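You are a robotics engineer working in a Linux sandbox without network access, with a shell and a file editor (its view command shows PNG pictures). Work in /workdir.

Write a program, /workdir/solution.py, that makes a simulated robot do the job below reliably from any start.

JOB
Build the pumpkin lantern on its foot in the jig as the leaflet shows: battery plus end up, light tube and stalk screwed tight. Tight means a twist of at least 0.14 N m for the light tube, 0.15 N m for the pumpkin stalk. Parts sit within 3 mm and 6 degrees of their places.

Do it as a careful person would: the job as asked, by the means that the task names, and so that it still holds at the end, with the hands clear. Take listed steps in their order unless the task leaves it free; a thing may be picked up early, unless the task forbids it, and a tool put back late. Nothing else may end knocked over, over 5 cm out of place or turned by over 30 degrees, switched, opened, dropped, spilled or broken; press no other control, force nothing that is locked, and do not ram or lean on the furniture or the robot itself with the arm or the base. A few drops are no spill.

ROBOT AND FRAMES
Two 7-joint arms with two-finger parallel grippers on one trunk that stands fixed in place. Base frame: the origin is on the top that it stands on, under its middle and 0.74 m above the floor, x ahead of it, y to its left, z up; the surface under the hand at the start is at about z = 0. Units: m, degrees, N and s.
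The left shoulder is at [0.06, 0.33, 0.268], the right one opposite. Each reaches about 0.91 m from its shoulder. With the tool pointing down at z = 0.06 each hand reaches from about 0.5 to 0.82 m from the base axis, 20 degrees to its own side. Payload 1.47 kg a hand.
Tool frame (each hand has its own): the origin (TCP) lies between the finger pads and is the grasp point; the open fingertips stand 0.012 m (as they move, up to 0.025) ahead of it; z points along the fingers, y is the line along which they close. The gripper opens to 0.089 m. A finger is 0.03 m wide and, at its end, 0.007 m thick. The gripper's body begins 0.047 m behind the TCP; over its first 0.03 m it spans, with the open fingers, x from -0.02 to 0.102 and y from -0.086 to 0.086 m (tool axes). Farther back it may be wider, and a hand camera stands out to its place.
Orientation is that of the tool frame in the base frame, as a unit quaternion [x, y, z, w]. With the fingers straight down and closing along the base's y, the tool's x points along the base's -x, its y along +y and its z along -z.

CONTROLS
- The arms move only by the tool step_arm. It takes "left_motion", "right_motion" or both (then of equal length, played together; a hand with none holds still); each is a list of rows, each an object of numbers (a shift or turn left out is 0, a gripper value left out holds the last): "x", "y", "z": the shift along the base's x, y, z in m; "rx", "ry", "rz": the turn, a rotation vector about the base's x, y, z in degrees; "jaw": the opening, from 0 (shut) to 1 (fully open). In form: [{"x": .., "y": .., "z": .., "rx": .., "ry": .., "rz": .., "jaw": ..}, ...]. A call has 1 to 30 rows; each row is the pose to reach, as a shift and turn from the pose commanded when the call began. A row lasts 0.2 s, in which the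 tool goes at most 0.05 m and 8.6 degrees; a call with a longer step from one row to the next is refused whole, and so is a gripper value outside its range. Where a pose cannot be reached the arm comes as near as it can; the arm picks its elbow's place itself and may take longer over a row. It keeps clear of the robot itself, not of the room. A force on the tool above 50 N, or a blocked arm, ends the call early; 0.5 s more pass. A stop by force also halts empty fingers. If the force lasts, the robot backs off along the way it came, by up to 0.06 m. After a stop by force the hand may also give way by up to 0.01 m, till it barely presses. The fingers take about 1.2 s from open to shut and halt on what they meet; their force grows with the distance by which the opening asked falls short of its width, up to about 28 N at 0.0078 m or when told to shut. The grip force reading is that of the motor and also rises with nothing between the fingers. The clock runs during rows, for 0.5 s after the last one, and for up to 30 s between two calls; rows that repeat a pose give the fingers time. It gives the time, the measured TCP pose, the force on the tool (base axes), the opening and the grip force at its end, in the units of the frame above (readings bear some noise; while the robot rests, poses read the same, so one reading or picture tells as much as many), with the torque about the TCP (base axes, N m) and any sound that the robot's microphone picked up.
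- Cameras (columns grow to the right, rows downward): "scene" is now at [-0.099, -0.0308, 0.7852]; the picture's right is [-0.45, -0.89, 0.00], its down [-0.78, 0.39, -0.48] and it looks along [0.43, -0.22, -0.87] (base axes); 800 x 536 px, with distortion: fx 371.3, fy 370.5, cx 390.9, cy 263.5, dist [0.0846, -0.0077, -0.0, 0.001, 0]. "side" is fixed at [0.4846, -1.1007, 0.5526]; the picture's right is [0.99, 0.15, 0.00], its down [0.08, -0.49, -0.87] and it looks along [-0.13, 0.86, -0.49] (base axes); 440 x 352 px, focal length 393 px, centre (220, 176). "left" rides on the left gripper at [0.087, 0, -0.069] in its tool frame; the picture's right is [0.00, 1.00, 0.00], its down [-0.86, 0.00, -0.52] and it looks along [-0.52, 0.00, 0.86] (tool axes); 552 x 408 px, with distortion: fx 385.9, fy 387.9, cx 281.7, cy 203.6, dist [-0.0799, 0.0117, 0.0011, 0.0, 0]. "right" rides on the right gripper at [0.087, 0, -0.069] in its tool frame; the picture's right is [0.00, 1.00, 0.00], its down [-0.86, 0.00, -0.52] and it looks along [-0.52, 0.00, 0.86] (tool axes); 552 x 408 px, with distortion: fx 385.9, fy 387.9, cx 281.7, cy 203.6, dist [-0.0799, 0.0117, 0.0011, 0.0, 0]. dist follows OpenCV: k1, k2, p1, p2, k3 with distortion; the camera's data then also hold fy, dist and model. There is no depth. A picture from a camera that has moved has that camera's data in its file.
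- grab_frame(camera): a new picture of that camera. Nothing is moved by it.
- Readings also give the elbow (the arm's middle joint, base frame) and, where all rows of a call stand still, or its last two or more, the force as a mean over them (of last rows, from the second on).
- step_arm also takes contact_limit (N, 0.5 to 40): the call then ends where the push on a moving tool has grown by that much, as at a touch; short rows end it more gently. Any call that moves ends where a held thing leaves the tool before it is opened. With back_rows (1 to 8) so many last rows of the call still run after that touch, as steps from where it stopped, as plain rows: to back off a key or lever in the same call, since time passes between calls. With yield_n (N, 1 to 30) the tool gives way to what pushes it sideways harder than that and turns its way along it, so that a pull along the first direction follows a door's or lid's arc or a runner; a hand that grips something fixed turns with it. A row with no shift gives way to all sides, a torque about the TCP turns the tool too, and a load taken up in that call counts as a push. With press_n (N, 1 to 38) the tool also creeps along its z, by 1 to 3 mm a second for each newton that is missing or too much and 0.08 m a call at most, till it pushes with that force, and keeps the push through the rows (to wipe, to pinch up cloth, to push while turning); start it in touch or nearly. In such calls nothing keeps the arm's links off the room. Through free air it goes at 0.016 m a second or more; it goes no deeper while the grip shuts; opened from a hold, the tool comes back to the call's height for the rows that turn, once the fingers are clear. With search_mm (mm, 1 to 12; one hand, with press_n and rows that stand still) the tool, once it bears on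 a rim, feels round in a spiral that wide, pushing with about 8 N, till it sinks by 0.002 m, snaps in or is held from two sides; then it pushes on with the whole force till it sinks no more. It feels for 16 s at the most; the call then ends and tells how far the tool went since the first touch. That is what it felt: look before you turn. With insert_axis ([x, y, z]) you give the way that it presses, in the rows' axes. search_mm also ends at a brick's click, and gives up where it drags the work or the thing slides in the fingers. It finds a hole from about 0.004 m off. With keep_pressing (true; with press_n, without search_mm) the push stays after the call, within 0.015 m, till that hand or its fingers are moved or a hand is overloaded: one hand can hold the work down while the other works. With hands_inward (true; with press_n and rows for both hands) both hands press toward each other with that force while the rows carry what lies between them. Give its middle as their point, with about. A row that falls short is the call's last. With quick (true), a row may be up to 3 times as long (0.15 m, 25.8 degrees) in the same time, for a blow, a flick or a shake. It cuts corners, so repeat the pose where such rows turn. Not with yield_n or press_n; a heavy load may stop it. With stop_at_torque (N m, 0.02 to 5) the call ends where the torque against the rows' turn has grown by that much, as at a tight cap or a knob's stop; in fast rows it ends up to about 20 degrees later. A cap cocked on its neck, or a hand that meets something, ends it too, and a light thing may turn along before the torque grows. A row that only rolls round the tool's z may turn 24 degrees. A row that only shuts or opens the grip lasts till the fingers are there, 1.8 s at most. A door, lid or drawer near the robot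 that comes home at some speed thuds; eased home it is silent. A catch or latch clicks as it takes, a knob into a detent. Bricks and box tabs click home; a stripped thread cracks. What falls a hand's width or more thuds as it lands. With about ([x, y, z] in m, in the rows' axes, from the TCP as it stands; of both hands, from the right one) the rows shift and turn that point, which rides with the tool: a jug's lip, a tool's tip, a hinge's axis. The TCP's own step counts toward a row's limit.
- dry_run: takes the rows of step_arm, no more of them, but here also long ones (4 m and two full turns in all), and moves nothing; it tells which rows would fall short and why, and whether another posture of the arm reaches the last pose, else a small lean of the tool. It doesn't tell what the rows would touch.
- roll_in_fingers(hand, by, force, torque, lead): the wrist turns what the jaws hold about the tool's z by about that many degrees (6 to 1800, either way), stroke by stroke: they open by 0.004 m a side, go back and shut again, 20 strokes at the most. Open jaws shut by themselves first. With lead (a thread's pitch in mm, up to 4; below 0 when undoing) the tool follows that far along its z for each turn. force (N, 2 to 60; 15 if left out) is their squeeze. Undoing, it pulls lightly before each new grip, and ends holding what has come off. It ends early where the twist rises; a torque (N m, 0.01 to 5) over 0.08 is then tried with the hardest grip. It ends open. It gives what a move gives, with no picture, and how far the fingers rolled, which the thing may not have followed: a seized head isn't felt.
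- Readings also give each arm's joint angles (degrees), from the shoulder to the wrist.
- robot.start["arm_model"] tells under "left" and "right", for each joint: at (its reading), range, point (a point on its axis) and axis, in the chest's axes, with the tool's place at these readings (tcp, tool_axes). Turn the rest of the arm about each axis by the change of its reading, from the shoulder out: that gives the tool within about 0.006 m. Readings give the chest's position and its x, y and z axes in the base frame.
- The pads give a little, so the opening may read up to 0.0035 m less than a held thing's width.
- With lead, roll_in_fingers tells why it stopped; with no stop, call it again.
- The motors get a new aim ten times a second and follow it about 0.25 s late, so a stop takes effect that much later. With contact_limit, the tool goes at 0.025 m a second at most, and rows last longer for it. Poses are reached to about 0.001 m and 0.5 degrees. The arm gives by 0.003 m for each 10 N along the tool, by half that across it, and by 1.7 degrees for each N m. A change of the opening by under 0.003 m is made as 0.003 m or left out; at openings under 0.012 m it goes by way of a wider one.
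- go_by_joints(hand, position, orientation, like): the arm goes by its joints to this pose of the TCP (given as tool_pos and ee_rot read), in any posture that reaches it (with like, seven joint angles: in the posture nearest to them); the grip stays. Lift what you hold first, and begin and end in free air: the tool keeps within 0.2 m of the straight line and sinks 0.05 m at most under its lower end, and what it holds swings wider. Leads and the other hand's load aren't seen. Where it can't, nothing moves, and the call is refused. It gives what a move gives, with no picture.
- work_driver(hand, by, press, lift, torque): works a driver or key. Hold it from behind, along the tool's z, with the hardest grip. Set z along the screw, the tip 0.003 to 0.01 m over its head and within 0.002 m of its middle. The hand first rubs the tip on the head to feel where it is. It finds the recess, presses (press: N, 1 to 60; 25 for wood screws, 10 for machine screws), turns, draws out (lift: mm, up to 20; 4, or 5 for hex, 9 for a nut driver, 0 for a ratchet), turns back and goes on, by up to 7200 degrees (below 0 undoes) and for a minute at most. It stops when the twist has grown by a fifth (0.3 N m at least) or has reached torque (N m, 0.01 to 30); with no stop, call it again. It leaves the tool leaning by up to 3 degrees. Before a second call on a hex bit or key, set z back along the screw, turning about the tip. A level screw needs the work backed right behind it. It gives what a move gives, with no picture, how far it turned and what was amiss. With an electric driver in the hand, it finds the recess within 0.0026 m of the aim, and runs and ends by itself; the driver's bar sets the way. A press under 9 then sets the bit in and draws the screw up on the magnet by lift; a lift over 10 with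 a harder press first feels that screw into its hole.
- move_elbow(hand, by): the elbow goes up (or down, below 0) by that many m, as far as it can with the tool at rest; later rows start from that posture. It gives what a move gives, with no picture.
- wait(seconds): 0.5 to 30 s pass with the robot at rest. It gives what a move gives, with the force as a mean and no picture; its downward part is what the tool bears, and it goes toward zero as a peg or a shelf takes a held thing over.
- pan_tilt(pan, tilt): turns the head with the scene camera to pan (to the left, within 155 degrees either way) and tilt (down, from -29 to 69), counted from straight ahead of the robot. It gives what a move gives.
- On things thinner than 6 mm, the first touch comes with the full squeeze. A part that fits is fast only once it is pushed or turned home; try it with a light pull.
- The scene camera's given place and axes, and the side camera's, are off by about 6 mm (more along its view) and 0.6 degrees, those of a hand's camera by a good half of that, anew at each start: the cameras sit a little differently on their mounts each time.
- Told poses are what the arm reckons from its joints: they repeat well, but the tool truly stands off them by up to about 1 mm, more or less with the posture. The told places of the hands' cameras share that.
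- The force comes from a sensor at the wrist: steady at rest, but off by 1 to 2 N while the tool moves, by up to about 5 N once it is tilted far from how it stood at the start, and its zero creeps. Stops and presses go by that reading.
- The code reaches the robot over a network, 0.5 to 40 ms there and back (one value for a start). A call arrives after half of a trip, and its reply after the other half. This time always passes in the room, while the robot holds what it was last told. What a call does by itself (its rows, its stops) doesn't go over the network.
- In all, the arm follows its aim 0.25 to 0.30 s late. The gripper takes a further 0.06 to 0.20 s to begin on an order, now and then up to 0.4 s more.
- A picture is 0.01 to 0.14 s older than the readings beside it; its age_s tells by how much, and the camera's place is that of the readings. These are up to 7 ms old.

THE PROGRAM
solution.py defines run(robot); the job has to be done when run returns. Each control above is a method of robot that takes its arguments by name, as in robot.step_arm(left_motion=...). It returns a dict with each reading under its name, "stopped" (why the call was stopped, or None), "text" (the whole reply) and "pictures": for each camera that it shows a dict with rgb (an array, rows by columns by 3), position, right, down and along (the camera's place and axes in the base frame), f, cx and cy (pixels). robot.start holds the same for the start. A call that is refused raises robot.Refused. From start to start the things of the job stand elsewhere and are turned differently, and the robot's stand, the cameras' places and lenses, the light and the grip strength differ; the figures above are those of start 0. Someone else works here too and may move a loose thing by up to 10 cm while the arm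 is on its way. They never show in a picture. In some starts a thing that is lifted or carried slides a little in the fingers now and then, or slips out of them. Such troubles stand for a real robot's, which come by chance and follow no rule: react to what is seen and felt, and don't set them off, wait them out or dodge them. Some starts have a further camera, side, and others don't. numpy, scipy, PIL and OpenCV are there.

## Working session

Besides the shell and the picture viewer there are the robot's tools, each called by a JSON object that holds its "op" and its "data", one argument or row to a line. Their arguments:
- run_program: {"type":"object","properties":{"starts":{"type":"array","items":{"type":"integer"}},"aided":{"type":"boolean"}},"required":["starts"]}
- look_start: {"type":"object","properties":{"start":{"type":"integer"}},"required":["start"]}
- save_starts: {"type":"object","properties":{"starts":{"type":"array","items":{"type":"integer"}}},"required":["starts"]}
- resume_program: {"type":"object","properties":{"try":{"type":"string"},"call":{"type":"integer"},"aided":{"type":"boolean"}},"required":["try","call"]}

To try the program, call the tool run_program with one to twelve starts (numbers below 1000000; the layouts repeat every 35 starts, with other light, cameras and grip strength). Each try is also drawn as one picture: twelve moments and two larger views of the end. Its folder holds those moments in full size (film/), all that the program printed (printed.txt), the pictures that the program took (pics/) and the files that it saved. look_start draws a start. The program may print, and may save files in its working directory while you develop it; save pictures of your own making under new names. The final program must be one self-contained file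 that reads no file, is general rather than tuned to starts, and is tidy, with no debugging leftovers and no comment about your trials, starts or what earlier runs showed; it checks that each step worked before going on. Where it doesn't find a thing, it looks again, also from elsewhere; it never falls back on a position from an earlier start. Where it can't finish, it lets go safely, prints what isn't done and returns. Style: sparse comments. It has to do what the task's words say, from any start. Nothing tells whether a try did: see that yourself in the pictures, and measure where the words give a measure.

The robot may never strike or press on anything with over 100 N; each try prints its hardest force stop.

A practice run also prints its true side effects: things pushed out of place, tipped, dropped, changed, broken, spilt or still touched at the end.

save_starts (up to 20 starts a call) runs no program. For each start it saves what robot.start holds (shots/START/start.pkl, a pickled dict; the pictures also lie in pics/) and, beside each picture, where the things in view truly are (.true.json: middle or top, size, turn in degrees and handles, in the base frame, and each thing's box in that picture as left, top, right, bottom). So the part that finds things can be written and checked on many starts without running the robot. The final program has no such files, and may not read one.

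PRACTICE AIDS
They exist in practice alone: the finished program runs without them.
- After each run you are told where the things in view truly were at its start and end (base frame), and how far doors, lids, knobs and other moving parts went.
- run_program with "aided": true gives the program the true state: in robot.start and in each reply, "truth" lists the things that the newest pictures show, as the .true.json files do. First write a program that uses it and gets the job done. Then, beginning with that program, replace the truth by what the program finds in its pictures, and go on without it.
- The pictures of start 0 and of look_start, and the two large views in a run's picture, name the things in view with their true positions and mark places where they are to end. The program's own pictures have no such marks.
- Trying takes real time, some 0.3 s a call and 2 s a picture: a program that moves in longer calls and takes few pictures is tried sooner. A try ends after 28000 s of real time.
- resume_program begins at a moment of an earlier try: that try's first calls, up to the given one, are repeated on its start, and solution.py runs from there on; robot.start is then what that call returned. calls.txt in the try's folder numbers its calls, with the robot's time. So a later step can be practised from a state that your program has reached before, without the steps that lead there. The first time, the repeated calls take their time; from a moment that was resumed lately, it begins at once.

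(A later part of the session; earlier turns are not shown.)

```bash
cd /workdir/dev; cat g_scene.py; cat dbg_tail.py; cat build.py; cat off.py
```

```text
from f_rig import *
#<<<


# ---------------------------------------------------------------- knowing the table

class Scene(Rig):
    """Finds the leaflet, the foot and the parts, and keeps track of them."""

    def __init__(self, robot):
        super().__init__(robot)
        self.leaflet, self.foot, self.in_vain, self.doubts = None, {}, [], []
        self.cells = np.stack(np.meshgrid(np.arange(-0.1, 0.85, 0.004), np.arange(-0.7, 0.7, 0.004), [0.018]), -1)[:, :, 0]
        self.votes = np.zeros(self.cells.shape[:2])

    def set_leaflet(self, pose):
        self.leaflet = flat(*pose)
        self.solids["leaflet"] = apply(self.leaflet, leaflet_points())
        # The wall behind it runs square to the foot, and nearly so to the leaflet.
        backs = [T[:3, 1] for T in self.foot.values()] or [turn(EZ, a) @ self.leaflet[:3, 1] for a in (-5, 5)]
        self.walls = [(EX, -0.3)] + [(-back, -back @ self.leaflet[:3, 3] - 0.085) for back in backs]

    def asides(self, hand, spot):
        """Each (joints, tool pose, opening) in which this arm leaves room for the other one's work at a spot, the best first."""
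        arm, here = self.arms[hand], self.joints(hand)
        q = np.radians([[a, b, 0, c, 0, 180 - b - c, np.degrees(here[6])]
                        for a in range(-120, 51, 10) for b, c in ((-50, 145), (-38, 135), (-22, 128))])
        q = np.vstack([q, here])
        tools, top = arm.tool(q), [*spot[:2], 0.45]
        work = np.vstack([np.linspace([*spot[:2], 0.05], top, 9), np.linspace(top, self.arms[OTHER[hand]].shoulder + 0.25 * EZ, 9)])
        body = np.hstack([arm.spheres(arm.links(q))[:, arm.link >= 2], tools[:, None, :3, 3] + np.outer([0, 0.05, 0.1], EZ)])
        room = cKDTree(work).query(body)[0]
        cost = np.exp(-room / 0.09).sum(1) + 15 * np.maximum(0.25 - room.min(1), 0) + 0.15 * np.abs(q - here).max(1)
        clear = (self.space(hand, other=self.folded(OTHER[hand])).slack(q) >= 0) & (abs(tools[:, 1, 3]) < 0.62)
        cost[-1] += -0.15 if clear[-1] and tools[-1, 2, 3] > 0.24 else 9
        clear[-1] = True
        return [(q[i], tools[i], self.width(hand)) for i in np.argsort(cost) if clear[i]]

    def folded(self, hand):
        q = np.radians([-30.0, -38, 0, 135, 0, 83, 0])
        return q, self.arms[hand].tool(q)[0], OPEN

    def make_room(self, hand, spot):
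        """Takes the other arm out of the way of this hand's work at a spot."""
        other = OTHER[hand]
        for q, tool, _ in self.asides(other, spot)[:5]:
            if np.abs(q - self.joints(other)).max() < 0.02 or self.travel(other, tool, q):
                return

    def view(self, hand, target, choices):
        """A picture from the best (distance, azimuth, slant, cost) that can be reached, or None."""
        goals = [self.view_pose(hand, target, *c[:3]) for c in choices]
        if self.go(hand, goals, [c[3] for c in choices]) is None:
            return None
        return self.picture(hand)

    def settle(self):
        """Finds the leaflet and the foot, and sets each hand's camera right on the foot."""
        pic = self.picture("scene")
        pose, contrast = find_leaflet(pic)
        for pan, tilt in ((0, 45), (35, 50), (-35, 50)):
            if contrast < 0.05:
                self.call("pan_tilt", pan=pan, tilt=tilt)
                pic = self.picture("scene")
                pose, contrast = find_leaflet(pic)
        if contrast < 0.04:
            raise Trouble("the leaflet was not found")
        self.set_leaflet(pose)
        spot = apply(self.leaflet, (0, -0.3, 0))
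        foot, score = find_foot(pic, spot, 0.16)
        spot = foot[:3, 3] if score > 0.15 else spot
        for hand in self.by_distance(spot):
            self.make_room(hand, spot)
            spot = self.calibrate(hand, spot)
        ahead = bearing(self.leaflet[:3, 1])
        pic = self.view(hand, apply(self.leaflet, (0, -0.03, 0.11)),
                        [(d, ahead + a, s, abs(a) / 30 + abs(s - 50) / 20) for d in (0.42, 0.48)
                         for a in (-30, -15, 0, 15, 30) for s in (35, 50, 60)])
        better, contrast = find_leaflet(pic, pose) if pic else (None, 0)
        self.set_leaflet(better if contrast > 0.04 else pose)

    def by_distance(self, spot):
        return sorted(HANDS, key=lambda h: np.linalg.norm(self.tool(h)[:2, 3] - spot[:2]))

    def by_shoulder(self, spot):
        return sorted(HANDS, key=lambda h: np.linalg.norm(self.arms[h].shoulder - spot))

    def foot_views(self, hand, spot, ways):
        """Pictures of the foot from about these (azimuth off the arm's line, slant)."""
        out = bearing(spot - self.arms[hand].shoulder)
        pics = [self.view(hand, spot, [(d, out + azimuth + a, slant + s, abs(a) / 20 - s / 10 + 10 * d)
                                       for d in (0.23, 0.27, 0.31, 0.35) for a in (-40, -20, 0, 20, 40) for s in (0, -12)])
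                for azimuth, slant in ways]
        return [pic for pic in pics if pic]

    def calibrate(self, hand, spot):
        out = bearing(spot - self.arms[hand].shoulder)
        for distance in (0.24, 0.32, 0.42):
            pic = self.view(hand, spot, [(distance, out + a, s, abs(a) / 90) for a in range(-90, 91, 30) for s in (10, 25)])
            foot, score = find_foot(pic, spot, distance / 2) if pic else (None, 0)
            if score > 0.15:
                break
        else:
            raise Trouble("the foot was not found")
        pics = [pic] + self.foot_views(hand, foot[:3, 3], ((0, 45), (-90, 30), (180, 20), (90, 30)))
        foot, mount, share = fit_foot(pics, foot, True)
        log("cal", hand, len(pics), round(share, 2), mount[:3, 3] * 1000, np.degrees(rotvec(mount[:3, :3])), foot[:3, 3] * 1000, bearing(foot[:3, 0]))  # DBG
        if share < 0.4:
            raise Trouble("the foot could not be measured")
        foot = foot @ flat(0, 0, 60 * np.round(wrap(bearing(self.leaflet[:3, 0]) - bearing(foot[:3, 0])) / 60))
        self.foot[hand], self.mount[hand], self.lens = foot, mount, pic
        self.solids["foot"] = apply(foot, np.vstack([
            lathe([(20, r) for r in range(5, 66, 6)], 60).reshape(-1, 3), lathe([(10, 63), (32, 11)], 60).reshape(-1, 3)]))
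        self.observe([pic])
        return foot[:3, 3]

    def remeasure_foot(self):
        """The foot has some play in the jig."""
        for hand in self.by_distance(self.foot["left"][:3, 3]):
            self.make_room(hand, self.foot[hand][:3, 3])
            pics = self.foot_views(hand, self.foot[hand][:3, 3], ((-90, 25), (90, 25)))
            for pic in pics:
                self.screen(pic)
            foot, _, share = fit_foot(pics, self.foot[hand]) if pics else (None, None, 0)
            if pics: log("foot", hand, len(pics), round(share, 2), (inv(self.foot[hand]) @ foot)[:3, 3] * 1000, bearing((inv(self.foot[hand]) @ foot)[:3, 0]))  # DBG
            if share > 0.6:
                self.foot[hand] = foot

    def screen(self, pic, but=None):
        """Enters the leaflet, the assembled parts and those in the hands in a picture, once."""
        if pic.fixed is not None:
            return
        slope = BOARD[3] - BOARD[0]
        face = frame(BOARD[0], axes(np.cross(EX, slope), EX))
        block_boxes(pic, self.leaflet @ face, np.array([[[-0.004, -0.003, -0.12], [0.424, np.linalg.norm(slope) + 0.008, -0.004]]]))
        pic.fixed = pic.hidden
        for foot in self.foot.values():
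            block(pic, apply(foot, [0.032 * EZ]), SOCKET.mask(pic, foot))
        poses = [(t, t.pose) for t in self.things if t.placed] + [(t, self.tool(h) @ t.pose) for h, t in self.held.items() if t]
        for thing, T in poses:
            if thing is not but:
                mask = thing.kind.shape.mask(pic, T)
                block(pic, apply(T, thing.kind.centre[None]), mask)
                pic.parts[thing.kind.name] = pic.parts.get(thing.kind.name, 0) | grown(mask, 7)

    def on_table(self, points):
        x, y, _ = apply(inv(self.leaflet), points).T
        return (abs(x) < 0.72) & (y > -0.76) & (y < 0.16) & (points[:, 0] > -0.12) & (self.reach(points) < 0.86)

    def reach(self, points):
        return np.min([np.linalg.norm((points - arm.shoulder)[:, :2], axis=1) for arm in self.arms.values()], axis=0)

    def credit(self, thing):
        """How well a loose part fits its pictures, less what speaks against it: lying off the top, or a grip in vain."""
        height = apply(thing.pose, thing.kind.hull)[:, 2].min()
        misses = sum(kind is thing.kind and gap(T, thing.pose)[0] < 0.008 and angle(T[:3, 2], thing.pose[:3, 2]) < 20
                     for kind, T in self.in_vain)
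        return thing.quality - 4 * np.clip(height - 0.005, 0, 0.02) - 0.08 * misses

    def observe(self, pics):
        """Brings the list of loose parts up to date with these pictures."""
        for pic in pics:
            self.screen(pic)
        taken = [np.zeros_like(pic.hidden) for pic in pics]

        def claim(thing):
            for pic, mask in zip(pics, taken):
                mask |= grown(thing.kind.shape.mask(pic, thing.pose), 7)

        for thing in [t for t in self.things if not t.placed]:
            if agreement(thing.kind, pics, [thing.pose])[0][0] > 0.45:
                better = refit(thing.kind, pics, thing.pose)
                if self.credit(better) < 0.86:
                    other = locate(thing.kind, pics, pics[0].project(thing.centre()), self.rng, self.credit, True)
                    better = max(better, other, key=self.credit)
                if better.quality > thing.kind.least and np.linalg.norm(better.centre() - thing.centre()) < 0.025:
                    if len(pics) > 1 or better.quality * better.shown > 0.9 * thing.quality * thing.shown:
                        thing.pose, thing.quality, thing.shown = better.pose, better.quality, better.shown
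                elif agreement(thing.kind, pics, [thing.pose])[1][0] < 0.5 or len(pics) > 1 and thing.quality < 0.6:
                    close = np.linalg.norm(pics[0].pose[:3, 3] - thing.centre()) < 0.37
                    if close or thing.quality < 0.6:
                        self.things.remove(thing)
                        continue
                    thing.quality -= 0.2
            claim(thing)
        for kind in KINDS:
            if sum(t.kind is kind and t.placed for t in self.things) < kind.count:
                for k, pic in enumerate(pics):
                    self.discover(kind, pics[k:] + pics[:k], taken[k], claim)
        self.things.sort(key=lambda t: -t.placed - t.quality * t.shown)
        self.things = [t for i, t in enumerate(self.things) if t.placed or not any(
            u.kind is t.kind and np.linalg.norm(u.centre() - t.centre()) < 0.02 for u in self.things[:i])]
        for pic, mask in zip(pics, taken):
            self.map_wood(pic, mask)

    def discover(self, kind, pics, taken, claim):
        pic = pics[0]
        name, depth = kind.mark
        missing = sum(t.kind is kind for t in self.things) < kind.count
        patches = (unexplained(pic, kind) > 0) & (missing | (pic.hidden == 0))
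        for _ in range(10):
            free = closed(patches & (taken == 0), 3)
            _, labels, stats, _ = cv2.connectedComponentsWithStats(free)
            inner = cv2.distanceTransform(free, cv2.DIST_L2, 3)
            pixel = np.array(cv2.minMaxLoc(cv2.GaussianBlur(inner, (0, 0), 2))[3])
            spot = pic.on_plane([pixel], 0.015)
            scale = pic.focal[0] / np.linalg.norm(spot - pic.pose[:3, 3])
            if inner.max() < 2:
                return
            patch = labels == labels[pixel[1], pixel[0]]
            area = stats[labels[pixel[1], pixel[0]], cv2.CC_STAT_AREA] / (kind.radius * scale) ** 2
            if self.on_table(spot)[0] and inner.max() > depth * scale and 0.08 < area < 7 * kind.count:
                thing = locate(kind, pics, pixel, self.rng, self.credit, missing)
                mask = kind.shape.mask(pic, thing.pose)
                halo = grown(mask, 17) > grown(mask, 7)
                spill = colour(pic, name)[halo & ((pic.hidden | taken) == 0)].sum() / max(halo.sum(), 1)
                if thing.quality > kind.least and thing.shown > (0.4 if kind is LOBE else 0.6) and (kind is LOBE or spill < 0.12):
                    self.things.append(thing)
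                    claim(thing)
                    if taken[pixel[1], pixel[0]]:
                        continue
                elif missing:
                    self.doubts.append((kind, spot[0], abs(np.log(area))))
            y, x = np.ogrid[:pic.size[1], :pic.size[0]]
            patches &= ~(patch & ((np.hypot(x - pixel[0], y - pixel[1]) < 0.7 * kind.radius * scale) | (area > 7 * kind.count)))

    def map_wood(self, pic, taken):
        """Racks and holders: the places that look wooden from all sides."""
        px = pic.project(self.cells)
        clear = pic.inside(px, 2) & (sample(pic.hidden | taken, px) == 0)
        wood = cv2.morphologyEx(colour(pic, "wood"), cv2.MORPH_OPEN, np.ones((3, 3), np.uint8))
        wood = sample(closed(wood, 11), px) > 0
        self.votes += clear * np.where(wood, 1, -2)
        tops = self.cells[self.votes > 0]
        self.solids["wood"] = np.vstack([tops, tops * [1, 1, 0.5]])

    def survey(self, found, slants):
        """Looks over the table, each time where least was seen, until found() is true."""
        cells = apply(self.leaflet, [(x, y, 0.01) for x in np.arange(-0.6, 0.61, 0.04) for y in np.arange(-0.66, 0.05, 0.04)
                                     if abs(x) > 0.22 or y < -0.1])
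        cells = cells[(cells[:, 0] > -0.1) & (np.linalg.norm(cells, axis=1) > 0.06)]
        targets = cells[spread(cells, 0.11)]
        need = np.exp(-(np.linalg.norm(cells - self.foot["left"][:3, 3], axis=1) / 0.6) ** 4)
        for hand in sorted(HANDS, key=lambda h: abs(self.tool(h)[1, 3])):
            if found():
                return
            self.make_room(hand, 0.35 * EX)
            shoulder = self.arms[hand].shoulder
            goals = np.array([self.view_pose(hand, t, 0.43 - slants[0] / 500, bearing(t - shoulder) + a, s)
                              for t in targets if t[1] * shoulder[1] > -0.04 for a in range(0, 360, 60) for s in slants])
            local = [apply(inv(T @ self.camera[hand]), cells) for T in goals]
            shown = np.array([self.lens.inside(self.lens.lens(p) + [0, 25], 55) * np.minimum(1, 0.5 / abs(p[:, 2])) ** 2
                              for p in local]) * np.where(cells[:, 1] * shoulder[1] > -0.02, 1, 0.25)
            for _ in range(6):
                gain = shown @ need
                best = [i for i in np.argsort(-gain)[:90] if gain[i] > 14]
                chosen = self.go(hand, goals[best], -6 * np.log(gain[best])) if best and not found() else None
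                if chosen is None:
                    break
                pic = self.picture(hand)
                self.observe([pic])
                px = pic.project(cells)
                need *= 1 - pic.inside(px, 30) * np.where(sample(pic.hidden, px) > 0, 0.3, 0.95)

    def inspect(self, hand, spot, azimuth, nearest=0.23):
        """A close picture of a spot, from about 60 degrees off this azimuth."""
        self.make_room(hand, spot)
        choices = [(nearest + d, azimuth + a, s, abs(abs(a) - 60) / 60 + abs(s - 28) / 20 + 8 * d)
                   for d in (0, 0.06, 0.13) for a in range(-180, 180, 30) for s in (15, 28, 45)]
        solids = cKDTree(np.vstack([self.solids["mast"], self.solids["leaflet"]]
                                   + [apply(t.pose, t.kind.points) for t in self.things if t.placed]))
        eyes = np.array([(self.view_pose(hand, spot, *c[:3]) @ self.camera[hand])[:3, 3] for c in choices])
        sight = solids.query(np.linspace(spot, eyes, 30)[3:], distance_upper_bound=0.05)[0].min(0)
        pic = self.view(hand, spot, [(*c[:3], c[3] + 150 * max(0.035 - s, 0)) for c, s in zip(choices, sight)])
        if pic is None:
            self.things = [t for t in self.things if t.placed or np.linalg.norm(t.centre() - spot) > 0.01]
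            raise Trouble(f"the {hand} hand cannot get a close look")
        self.observe([pic])
        return pic

    def look_for(self, kind, spot):
        """Looks at a spot from up to three sides for a missing part, which may lie there in any way."""
        hand = self.by_shoulder(spot)[0]
        below = np.vstack([spot * [1, 1, 0], self.solids["foot"]] + [apply(t.pose, t.kind.points) for t in self.things if t.placed])
        spot = np.r_[spot[:2], 0.01 + below[np.linalg.norm((below - spot)[:, :2], axis=1) < 0.04, 2].max()]
        known, pics = self.loose(kind), []
        while len(pics) < 3 and not any(t not in known and np.linalg.norm(t.centre() - spot) < 0.3 for t in self.loose(kind)):
            azimuth = bearing(pics[0].pose[:3, 2]) + 60 * (len(pics) - 1) if pics else self.rng.uniform(0, 360)
            pics.insert(0, self.inspect(hand, spot, azimuth, 0.29))
            if len(pics) > 1:
                self.observe(pics[:2])
        log("look_for", kind.name, spot, len(pics), [(t.centre(), round(t.quality, 2)) for t in self.loose(kind)])  # DBG

    def loose(self, kind):
        return [t for t in self.things if t.kind is kind and not t.placed]

    def find(self, kind):
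        """Makes sure that a loose part of this kind is known."""
        if self.lost:
            lost, self.lost = self.lost, None
            self.attempt(self.look_for, *lost)
        for slants in ((5, 22), (25, 40)):
            self.doubts.clear()
            self.survey(lambda: self.loose(kind), slants)
            spots = [self.foot["left"][:3, 3]] + [d[1] for d in sorted(self.doubts, key=lambda d: d[2]) if d[0] is kind]
            spots = [p for i, p in enumerate(spots) if all(np.linalg.norm(p - q) > 0.06 for q in spots[:i])]
            for spot in spots[:4]:
                if not self.loose(kind):
                    self.attempt(self.look_for, kind, spot)
        if not self.loose(kind):
            raise Trouble(f"no loose {kind.name} was found")
import pickle, traceback, time, copy
OBJ = {('k', k.name): k for k in KINDS}; OBJ.update({('g', k.name, i): g for k in KINDS for i, g in enumerate(GRASPS[k])}); IDS = {id(v): k for k, v in OBJ.items()}
def plain(o):
    if id(o) in IDS: return ('OBJ', IDS[id(o)])
    if isinstance(o, (Thing, Picture)): return (type(o).__name__, id(o), {k: plain(v) for k, v in o.__dict__.items() if k != 'cache'})
    if isinstance(o, dict): return {k: plain(v) for k, v in o.items()}
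    if isinstance(o, list): return [plain(v) for v in o]
    if isinstance(o, tuple): return ('tuple', [plain(v) for v in o])
    return o
def snapshot(job, step, why, quiet=False):
    if not quiet: log('TROUBLE', step.__name__, why, '|', ' < '.join(f'{f.name}:{f.lineno}' for f in traceback.extract_tb(why.__traceback__)[:0:-1]) if why else '')
    d = {k: v for k, v in job.__dict__.items() if k not in ('robot', 'cells', 'arms', 'state', 'drops', 'follow')}
    d['state'] = {k: v for k, v in job.state.items() if k != 'pictures'}
    d['LOG'] = [] if quiet else list(LOG)[-6:]
    pickle.dump(plain(d), open(f'step_{NOW[0]:04.0f}.pkl' if quiet else f'snap_{NOW[0]:04.0f}.pkl' if why else 'end.pkl', 'wb'))
Job.snapshot = snapshot
def run(robot):
    t0 = time.time(); job = Job(robot); job.build()
    log('cpu', time.process_time(), 'wall', t0 % 1e4, time.time() - t0, 'MB', resource.getrusage(0).ru_maxrss // 1024); snapshot(job, run, None)

def versus(job, seen):
    V = seen.kind.shape.vertices; c = apply(seen.pose, (V.min(0) + V.max(0)) / 2)
    ts = [t for t in getattr(job, 'truth', None) or [] if seen.kind.name in t['name']]
    if not ts: return ''
    t = min(ts, key=lambda t: np.linalg.norm(c - t['centre']))
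    return f"| err {(c - t['centre']) * 1000} tilt {angle(seen.pose[:3, 2], EZ):.0f}/{t['tilt']}"
Job.versus = versus

PRESS = ['']
def trace(job, name, arguments, reply):
    press = ''.join(l for l in reply['text'].split('\n') if 'hardest press' in l)
    if name != 'wait':
        print(f"{NOW[0]:.1f}", name, arguments.get('hand', ''), *[np.degrees(job.joints(h)).round().astype(int).tolist() for h in HANDS], np.round(arguments.get('like', [])).astype(int).tolist(), file=open('moves.txt', 'a'))
    if press != PRESS[0]: PRESS[0] = press; log('PRESS', name, press)
Job.trace = trace
def rich(o, seen):
    if isinstance(o, tuple):
        if o[0] == 'OBJ': return OBJ.get(o[1])
        if o[0] == 'tuple': return tuple(rich(v, seen) for v in o[1])
        if o[1] not in seen:
            c = {'Thing': Thing, 'Picture': Picture}[o[0]]; x = seen[o[1]] = c.__new__(c); x.__dict__.update(rich(o[2], seen))
            if c is Picture: x.cache = {}
        return seen[o[1]]
    if isinstance(o, dict): return {k: rich(v, seen) for k, v in o.items()}
    if isinstance(o, list): return [rich(v, seen) for v in o]
    return o
def resumed(robot, snap):
    d = rich(pickle.load(open('/workdir/runs/' + snap, 'rb')), {}); d.pop('LOG'); st = d.pop('state'); st.update(robot.start)
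    st['pictures'] = {h: robot.grab_frame(camera=h)['pictures'][h] for h in HANDS}
    class W:
        start = st
        def __getattr__(s, k): return getattr(robot, k)
    job = Job(W()); job.__dict__.update(d); return job
def finish(job):
    job.ready = True; job.build(); snapshot(job, run, None)
"""build.py [final]: concatenates the parts into ../solution.py"""
import sys,re
final='final' in sys.argv
out=''
for i,f in enumerate('a_geom b_arm c_fit d_see e_parts f_rig g_scene h_hands i_job'.split()):
    s=open(f'/workdir/dev/{f}.py').read()
    out+=s if i==0 else s.split('#<<<\n',1)[1]
if final:
    out=''.join(l for l in out.splitlines(True) if 'DBG' not in l)
    out=re.sub(r'\n\n\n+(    (def|@))',r'\n\n\1',out)
else:
    out+='\n\n'+open('/workdir/dev/dbg_tail.py').read()
    for a in sys.argv[1:]: out+='\n'+open(a).read()
compile(out,'solution.py','exec')
open('/workdir/solution.py','w').write(out)
print(len(out.splitlines()),'lines')
import sys; sys.path.insert(0,'/workdir/dev')
import os; os.chdir('/tmp')
import pickle,glob,re
from i_job import *
import a_geom
from mont import mont
OBJ={('k',k.name):k for k in KINDS}; OBJ.update({('g',k.name,i):g for k in KINDS for i,g in enumerate(GRASPS[k])})
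def rich(o,seen):
    if isinstance(o,tuple):
        if o[0]=='OBJ': return OBJ.get(o[1])
        if o[0]=='tuple': return tuple(rich(v,seen) for v in o[1])
        if o[1] not in seen:
            c={'Thing':Thing,'Picture':Picture}[o[0]]; x=seen[o[1]]=c.__new__(c); x.__dict__.update(rich(o[2],seen))
            if c is Picture: x.cache={}; x.__dict__.setdefault('parts',{}); x.__dict__.setdefault('fixed',x.hidden)
            else: x.__dict__.setdefault('pushed',[]); x.__dict__.setdefault('berth',0.003)
        return seen[o[1]]
    if isinstance(o,dict): return {k:rich(v,seen) for k,v in o.items()}
    if isinstance(o,list): return [rich(v,seen) for v in o]
    return o
class R: Refused=KeyError
def offline(run,snap=None):
    fs=sorted(glob.glob(f'/workdir/runs/{run}/snap_*.pkl'))
    f=f'/workdir/runs/{run}/end.pkl' if snap=='end' else fs[0] if snap is None else min(fs,key=lambda f:abs(int(f[-8:-4])-snap))
    d=rich(pickle.load(open(f,'rb')),{})
    r=R(); r.start=dict(d['state']); r.start['pictures']=pickle.load(open('/workdir/shots/0/start.pkl','rb'))['pictures']
    Job.versus=lambda s,t:''; Job.snapshot=lambda *a:None
    j=Job(r); j.__dict__.update(d); return j
def draw(kind,pic,T,size=330):
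    pts,n=kind.outline(pic,T); px=pic.project(apply(T,pts)) if len(pts) else pic.size[None]/2
    w=int(min(np.ptp(px,axis=0).max()/2+22,260)); c=(px.min(0)/2+px.max(0)/2).astype(int)-w; s=size/(2*w)
    im=(255*(pic.rgb/255.)**0.7).astype(np.uint8); cv2.drawContours(im,cv2.findContours(pic.hidden,cv2.RETR_LIST,cv2.CHAIN_APPROX_NONE)[0],-1,(160,0,160))
    im=cv2.warpAffine(im,np.array([[s,0,(0.5-c[0])*s-.5],[0,s,(0.5-c[1])*s-.5]]),(size,size),flags=cv2.INTER_CUBIC)
    for q in (px-c+.5)*s-.5: cv2.circle(im,tuple(np.round(q).astype(int)),0,(0,255,255))
    return im
def fits(j,n=4):
    ims=[];lab=[]
    for tag,t,kind,pics,T,*_ in j.LOG[-n:]:
        for p in pics: ims.append(draw(kind,p,T)); lab.append(f'{tag} {t:.0f} {p.hand}')
    mont(ims,4,labels=lab)
def runpic(j,run,n,width=0.0):
    import json
    f=glob.glob(f'/workdir/runs/{run}/pics/{n:03d}_*.png')[0]; d=json.load(open(f[:-3]+'json')); d['rgb']=cv2.imread(f)[...,::-1]; h=f[:-4].split('_')[-1]
    p=Picture(d); p.hand=h; p.tool=p.told@inv(j.camera[h]); p.pose=p.told@j.mount[h]; block_boxes(p,p.tool,hand_boxes(width)[:6])
    t=table_tone(p); u=np.median(j.tones[h],0); p.tone=u/u[1]*(u if t is None else t)[1]; return p
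def runpics(run,t0,t1):
    ts={int(l.split()[0]):float(l.split()[1]) for l in open(f'/workdir/runs/{run}/calls.txt') if l[0].isdigit()}
    ns=sorted(int(os.path.basename(f).split('_')[0]) for f in glob.glob(f'/workdir/runs/{run}/pics/*.png'))
    return [n for n in ns if t0<=ts.get(n,-1)<=t1]
if __name__=='__main__':
    j=offline(sys.argv[1],int(sys.argv[2]) if len(sys.argv)>2 else None); fits(j,int(sys.argv[3]) if len(sys.argv)>3 else 4)
    for t in j.things: print(t.kind.name,t.centre(),f'q{t.quality:.2f} s{t.shown:.2f}',t.placed,t.misses)
```

```bash
cd /workdir/dev; cat c_fit.py f_rig.py
```

```text
from b_arm import *
#<<<


# ---------------------------------------------------------------- fitting models to pictures

class Shape:
    """A solid made of lofts; each loft is a stack of convex rings (stations, points, 3)."""

    def __init__(self, lofts):
        self.vertices = np.vstack([loft.reshape(-1, 3) for loft in lofts])
        self.slices, faces, first = [], [], 0
        for loft in lofts:
            n, m = loft.shape[:2]
            index = first + np.arange(n * m).reshape(n, m)
            self.slices += [index[i:i + 2].ravel() for i in range(n - 1)]
            after = np.roll(index, -1, 1)
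            faces += list(np.stack([index[:-1], after[:-1], after[1:], index[1:]], -1).reshape(-1, 4))
            faces += [index[0, ::-1], index[-1]]
            first += n * m
        self.normals = unit([np.cross(self.vertices[f], self.vertices[np.roll(f, -1)]).sum(0) for f in faces])
        sides = {}
        for k, f in enumerate(faces):
            for a, b in zip(f, np.roll(f, -1)):
                sides.setdefault((min(a, b), max(a, b)), []).append(k)
        self.edges, self.sides = np.array(list(sides)), np.array(list(sides.values()))
        self.faces = faces

    def surface(self, step):
        """Points about a step apart on the surface, with their normals."""
        points, normals = [], []
        for face, normal in zip(self.faces, self.normals):
            corners = self.vertices[face]
            n = int(np.ptp(corners, axis=0).max() / step) + 1
            u, v = (g.reshape(-1, 1, 1) for g in np.meshgrid(*[(np.arange(n) + 0.5) / n] * 2))
            rim = corners + u * (np.roll(corners, -1, 0) - corners)
            points.append((rim + v ** 2 * (corners.mean(0) - rim)).reshape(-1, 3))
            normals.append(np.tile(normal, (len(points[-1]), 1)))
        points, normals = np.vstack(points), np.vstack(normals)
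        keep = spread(points, step)
        return points[keep], normals[keep]

    def mask(self, pic, T, scale=1):
        local = apply(inv(pic.pose) @ T, self.vertices)
        out = np.zeros(pic.size[::-1] * scale, np.uint8)
        if local[:, 2].min() > 0.01:
            px = np.round(((pic.lens(local) + 0.5) * scale - 0.5) * 16).astype(np.int32)
            for s in self.slices:
                cv2.fillConvexPoly(out, cv2.convexHull(px[s]), 1, shift=4)
        return out

    def outline(self, pic, T, step=0.002):
        """Points on the outer contour in the shape's frame, and their outward normals in the picture."""
        eye = apply(inv(T), pic.pose[:3, 3])
        a, b = self.vertices[self.edges].transpose(1, 0, 2)
        facing = np.einsum("esk,ek->es", self.normals[self.sides], eye - (a + b) / 2) > 0
        rim = np.flatnonzero(facing[:, 0] != facing[:, 1])
        count = np.maximum(1, np.round(np.linalg.norm(b - a, axis=1)[rim] / step)).astype(int)
        share = ((np.arange(count.sum()) - np.repeat(count.cumsum() - count, count) + 0.5) / np.repeat(count, count))[:, None]
        rim = np.repeat(rim, count)
        points = a[rim] + share * (b - a)[rim]
        px, normal = edge_normals(pic, T, points, (b - a)[rim])
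        mask = self.mask(pic, T, 2)
        ahead, behind = (sample(mask, (px + s * 1.2 * normal) * 2 + 0.5) > 0 for s in (1, -1))
        normal[ahead] *= -1
        keep = (ahead != behind) & pic.inside(px, 4)
        return points[keep], normal[keep]


def spread(points, step):
    """Indices of points that lie at least a step apart, the outermost first."""
    tree, free, keep = cKDTree(points), np.ones(len(points), bool), []
    for i in np.argsort(-np.linalg.norm(points - points.mean(0), axis=1)):
        if free[i]:
            keep.append(i)
            free[tree.query_ball_point(points[i], step)] = False
    return keep


def edge_normals(pic, T, points, along):
    px = pic.project(apply(T, points))
    tangent = unit(pic.project(apply(T, points + 1e-4 * unit(along))) - px)
    return px, tangent[:, ::-1] * [1, -1]


def sample(image, px):
    px = np.asarray(px, np.float32)
    flat = px.reshape(len(px), -1, 2)
    out = cv2.remap(image, flat[..., 0], flat[..., 1], cv2.INTER_LINEAR, borderMode=cv2.BORDER_REPLICATE)
    return out.reshape(px.shape[:-1] + image.shape[2:])


def find_edges(image, px, normal, reach):
    """Offsets along the normals to the strongest edge, and its strength.

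    In a plain image only a falling edge counts; in a colour image any change does."""
    t = np.arange(-reach - 1, reach + 1.01, 0.5)
    side = normal[:, None, ::-1] * [1, -1]
    line = px[:, None] + t[:, None] * normal[:, None]
    profile = sum(sample(image, line + s * side) for s in (-0.7, 0, 0.7)) / 3
    change = profile[:, :-2] - profile[:, 2:]
    change = np.linalg.norm(change, axis=2) if change.ndim == 3 else change
    t = t[1:-1]
    peak = (change[:, 1:-1] >= change[:, :-2]) & (change[:, 1:-1] >= change[:, 2:])
    best = np.argmax(peak * change[:, 1:-1] * (1 - 0.5 * (t[1:-1] / reach) ** 2), 1) + 1
    row = np.arange(len(px))
    left, mid, right = (change[row, best + k] for k in (-1, 0, 1))
    fine = np.clip(0.5 * (left - right) / np.minimum(left - 2 * mid + right, -1e-6), -0.5, 0.5)
    return t[best] + 0.5 * fine, mid * peak[row, best - 1]


def solve(residuals, sigma, offset, scale, rounds=4):
    """Robust Gauss-Newton on pixel residuals, with a prior that pulls offset + x to zero."""
    x, sigma = np.zeros(len(sigma)), np.asarray(sigma, float)
    r = residuals(x)
    J = np.column_stack([(residuals(d) - r) / 1e-5 for d in np.eye(len(x)) * 1e-5])
    for _ in range(rounds):
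        e = r + J @ x
        w = 1 / (1 + (e / scale) ** 2) ** 2 / scale ** 2 / 4
        H = J.T @ (J * w[:, None]) + np.diag(sigma ** -2)
        x = x - np.linalg.solve(H, J.T @ (w * e) + (offset + x) / sigma ** 2)
    return x, r + J @ x
from e_parts import *
#<<<


# ---------------------------------------------------------------- the robot

class Trouble(Exception):
    """A step did not work."""


class Rig:
    """Moves the arms clear of the room and takes pictures."""

    def __init__(self, robot):
        self.robot, self.state = robot, dict(robot.start)
        chest = np.array(self.state["chest position"])
        self.arms = {h: Arm(self.state["arm_model"][h], chest) for h in HANDS}
        self.camera = {h: inv(self.tool(h)) @ Picture(self.state["pictures"][h]).told for h in HANDS}
        self.mount = {h: np.eye(4) for h in HANDS}
        self.tones = {}
        self.solids = {"mast": mast_points()}
        self.walls = [(EX, -0.3)]
        self.things, self.held, self.lost = [], {h: None for h in HANDS}, None
        self.floor = 0.15
        self.rng = np.random.default_rng(0)

    def call(self, name, **arguments):
        reply = getattr(self.robot, name)(**arguments)
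        self.state.update(reply)
        NOW[0] = self.state["t"]  # DBG
        self.trace(name, arguments, reply)  # DBG
        if reply["stopped"] and "contact_limit" not in arguments: log("stopped", name, reply["stopped"])  # DBG
        if "sound" in reply["text"]: log("sound", [l for l in reply["text"].split("\n") if "sound" in l])  # DBG
        for hand, thing in self.held.items():
            if thing and self.width(hand) < thing.grasp.width / 2:
                self.held[hand], self.lost = None, (thing.kind, apply(self.tool(hand), thing.centre()))
                raise Trouble(f"the {thing.kind.name} slipped out of the {hand} hand")
        return reply

    def attempt(self, step, *arguments):
        """Runs one step and tells whether it worked."""
        try:
            step(*arguments)
            return True
        except Exception as why:
            print(f"{step.__name__}: {why}")
            self.snapshot(step, why)  # DBG
            return False

    def tool(self, hand):
        return frame(self.state[hand + "_tool_pos"], Rotation.from_quat(self.state[hand + "_ee_rot"]).as_matrix())

    def joints(self, hand):
        return np.radians(self.state[hand + "_joint angles"])

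    def width(self, hand):
        return self.state[hand + "_grip_width"]

    def force(self, hand):
        return np.array(self.state[hand + "_ft_force"])

    def balls(self, q, hand):
        arm = self.arms[hand]
        return np.column_stack([arm.spheres(arm.links(q[None]))[0], arm.radii])

    def develop(self, data, camera):
        pic = Picture(data)
        if camera in HANDS:
            pic.hand, pic.tool, pic.pose = camera, pic.told @ inv(self.camera[camera]), pic.told @ self.mount[camera]
        globe = unit(box_points([-1, -1, -1], [1, 1, 1], 0.7))
        for hand in HANDS:
            boxes = hand_boxes(self.width(hand))
            block_boxes(pic, self.tool(hand), boxes[:6] if hand == camera else boxes)
            for *centre, radius in self.balls(self.joints(hand), hand):
                block(pic, centre + 1.1 * radius * globe)
        mast = self.solids["mast"]
        for lo, hi in ((0, 0.08), (0.08, 0.116), (0.116, 0.3), (0.25, 0.6)):
            block(pic, mast[(mast[:, 2] > lo) & (mast[:, 2] < hi)])
        tone = table_tone(pic)
        tones = self.tones.setdefault(camera, [])
        if tone is not None:
            tones.append(tone)
        usual = np.median(tones, 0) if tones else np.full(3, 125.0)
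        pic.tone = usual / usual[1] * (usual if tone is None else tone)[1]
        return pic

    def picture(self, camera):
        for _ in range(3 * (camera in HANDS)):
            before = self.tool(camera)
            self.call("wait", seconds=0.5)
            if gap(before, self.tool(camera))[0] < 0.0025:
                break
        reply = self.robot.grab_frame(camera=camera)
        self.truth = reply.get("truth")  # DBG
        return self.develop(reply["pictures"][camera], camera)

    def space(self, hand, width=None, load="held", skip=(), other=None, **margins):
        """The obstacles for one arm; other is a planned (joints, tool pose, opening) of the second arm."""
        second = OTHER[hand]
        q, tool, opening = other or (self.joints(second), self.tool(second), self.width(second))
        points = [apply(tool, hand_points(opening))] + [p for name, p in self.solids.items() if name not in skip]
        points += [apply(t.pose, t.kind.points) for t in self.things if t not in skip]
        theirs, mine = self.held[second], self.held[hand]
        if theirs and "held" not in skip:
            points.append(apply(tool @ theirs.pose, theirs.kind.points))
        if isinstance(load, str):
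            load = apply(mine.pose, mine.kind.hull) if mine else None
        margins.setdefault("floor", self.floor)
        return Space(self.arms[hand], np.vstack(points), self.balls(q, second), self.walls,
                     self.width(hand) if width is None else width, load, **margins)

    def ranked(self, hand, goals, space, costs=0.0):
        """Clear postures for these tool poses, best first, as (cost, index of the goal, joints)."""
        goals = np.asarray(goals)
        costs = np.zeros(len(goals)) + costs
        free = np.flatnonzero(space.hand_slack(goals) >= 0)
        if not len(free):
            return []
        arm = self.arms[hand]
        q, index = arm.postures(goals[free])
        if not len(q):
            return []
        index, slack = free[index], space.slack(q)
        cost = costs[index] + arm.strain(q) + 0.25 * np.abs(q - self.joints(hand)).max(1)
        return [(cost[k], index[k], q[k]) for k in np.argsort(cost) if slack[k] >= 0]

    def travel(self, hand, goal, q, space=None):
        """Goes by a planned way to this pose and posture; False if there is none."""
        space = space or self.space(hand)
        for attempt in range(3):
            path = space.route(self.joints(hand), q, self.rng, plain=not attempt)
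            if path is None:
                return False
            if self.follow(hand, path, goal):
                return True
        return False

    def follow(self, hand, path, goal):
        """Goes through these postures, halving each stretch that bends too much or is refused; False if one is missed."""
        while path:
            here = self.joints(hand)
            tools = self.arms[hand].tool(np.linspace(here, path[0], 11))
            points, T = tools[:, :3, 3], tools[-1] if len(path) > 1 else goal
            if (np.linalg.norm(points - np.linspace(points[0], points[-1], 11), axis=1).max() > 0.12
                    or min(points[0, 2], points[-1, 2]) - points[:, 2].min() > 0.03):
                path.insert(0, (here + path[0]) / 2)
                continue
            try:
                reply = self.call("go_by_joints", hand=hand, position=T[:3, 3].tolist(), like=np.degrees(path[0]).tolist(),
                                  orientation=Rotation.from_matrix(T[:3, :3]).as_quat().tolist())
            except self.robot.Refused:
                log("refused", hand, np.degrees(here).round(), np.degrees(path[0]).round())  # DBG
                if np.abs(path[0] - here).max() < 0.25:
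                    return False
                path.insert(0, (here + path[0]) / 2)
                continue
            if np.abs(self.joints(hand) - path[0]).max() > 0.5: log("posture", np.degrees(self.joints(hand)).round(), np.degrees(path[0]).round())  # DBG
            if reply["stopped"]:
                raise Trouble(f"the {hand} arm stopped on its way: {reply['stopped']}")
            if np.abs(self.joints(hand) - path.pop(0)).max() > 0.45:
                return False
        return True

    def go(self, hand, goals, costs=0.0, space=None):
        """Goes to the best of these poses that can be reached; gives its index or None."""
        space = space or self.space(hand)
        for _, index, q in self.ranked(hand, goals, space, costs)[:4]:
            if self.travel(hand, goals[index], q, space):
                return index
        return None

    def line(self, hand, goal, step=0.02, **options):
        """Moves the tool straight to a pose."""
        here = self.tool(hand)
        distance, degrees = gap(here, goal)
        n = int(np.clip(np.ceil(max(distance / step, degrees / 6)), 1, 30))
        whole = np.r_[goal[:3, 3] - here[:3, 3], np.degrees(rotvec(goal[:3, :3] @ here[:3, :3].T))]
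        rows = [dict(zip(("x", "y", "z", "rx", "ry", "rz"), (whole * (k + 1) / n).tolist())) for k in range(n)]
        return self.call("step_arm", **{hand + "_motion": rows}, **options)

    def jaw(self, hand, width):
        self.call("step_arm", **{hand + "_motion": [{"jaw": float(np.clip(width / OPEN, 0, 1))}]})
        return self.width(hand)

    def view_pose(self, hand, target, distance, azimuth, slant):
        """The tool pose from which the camera looks at a point along this azimuth, so many degrees off the plumb."""
        R = turn(np.cross(EZ, heading(azimuth)), -slant) @ axes(-EZ, np.cross(EZ, heading(azimuth)))
        return frame(target - distance * R[:, 2], R) @ inv(self.camera[hand])
```

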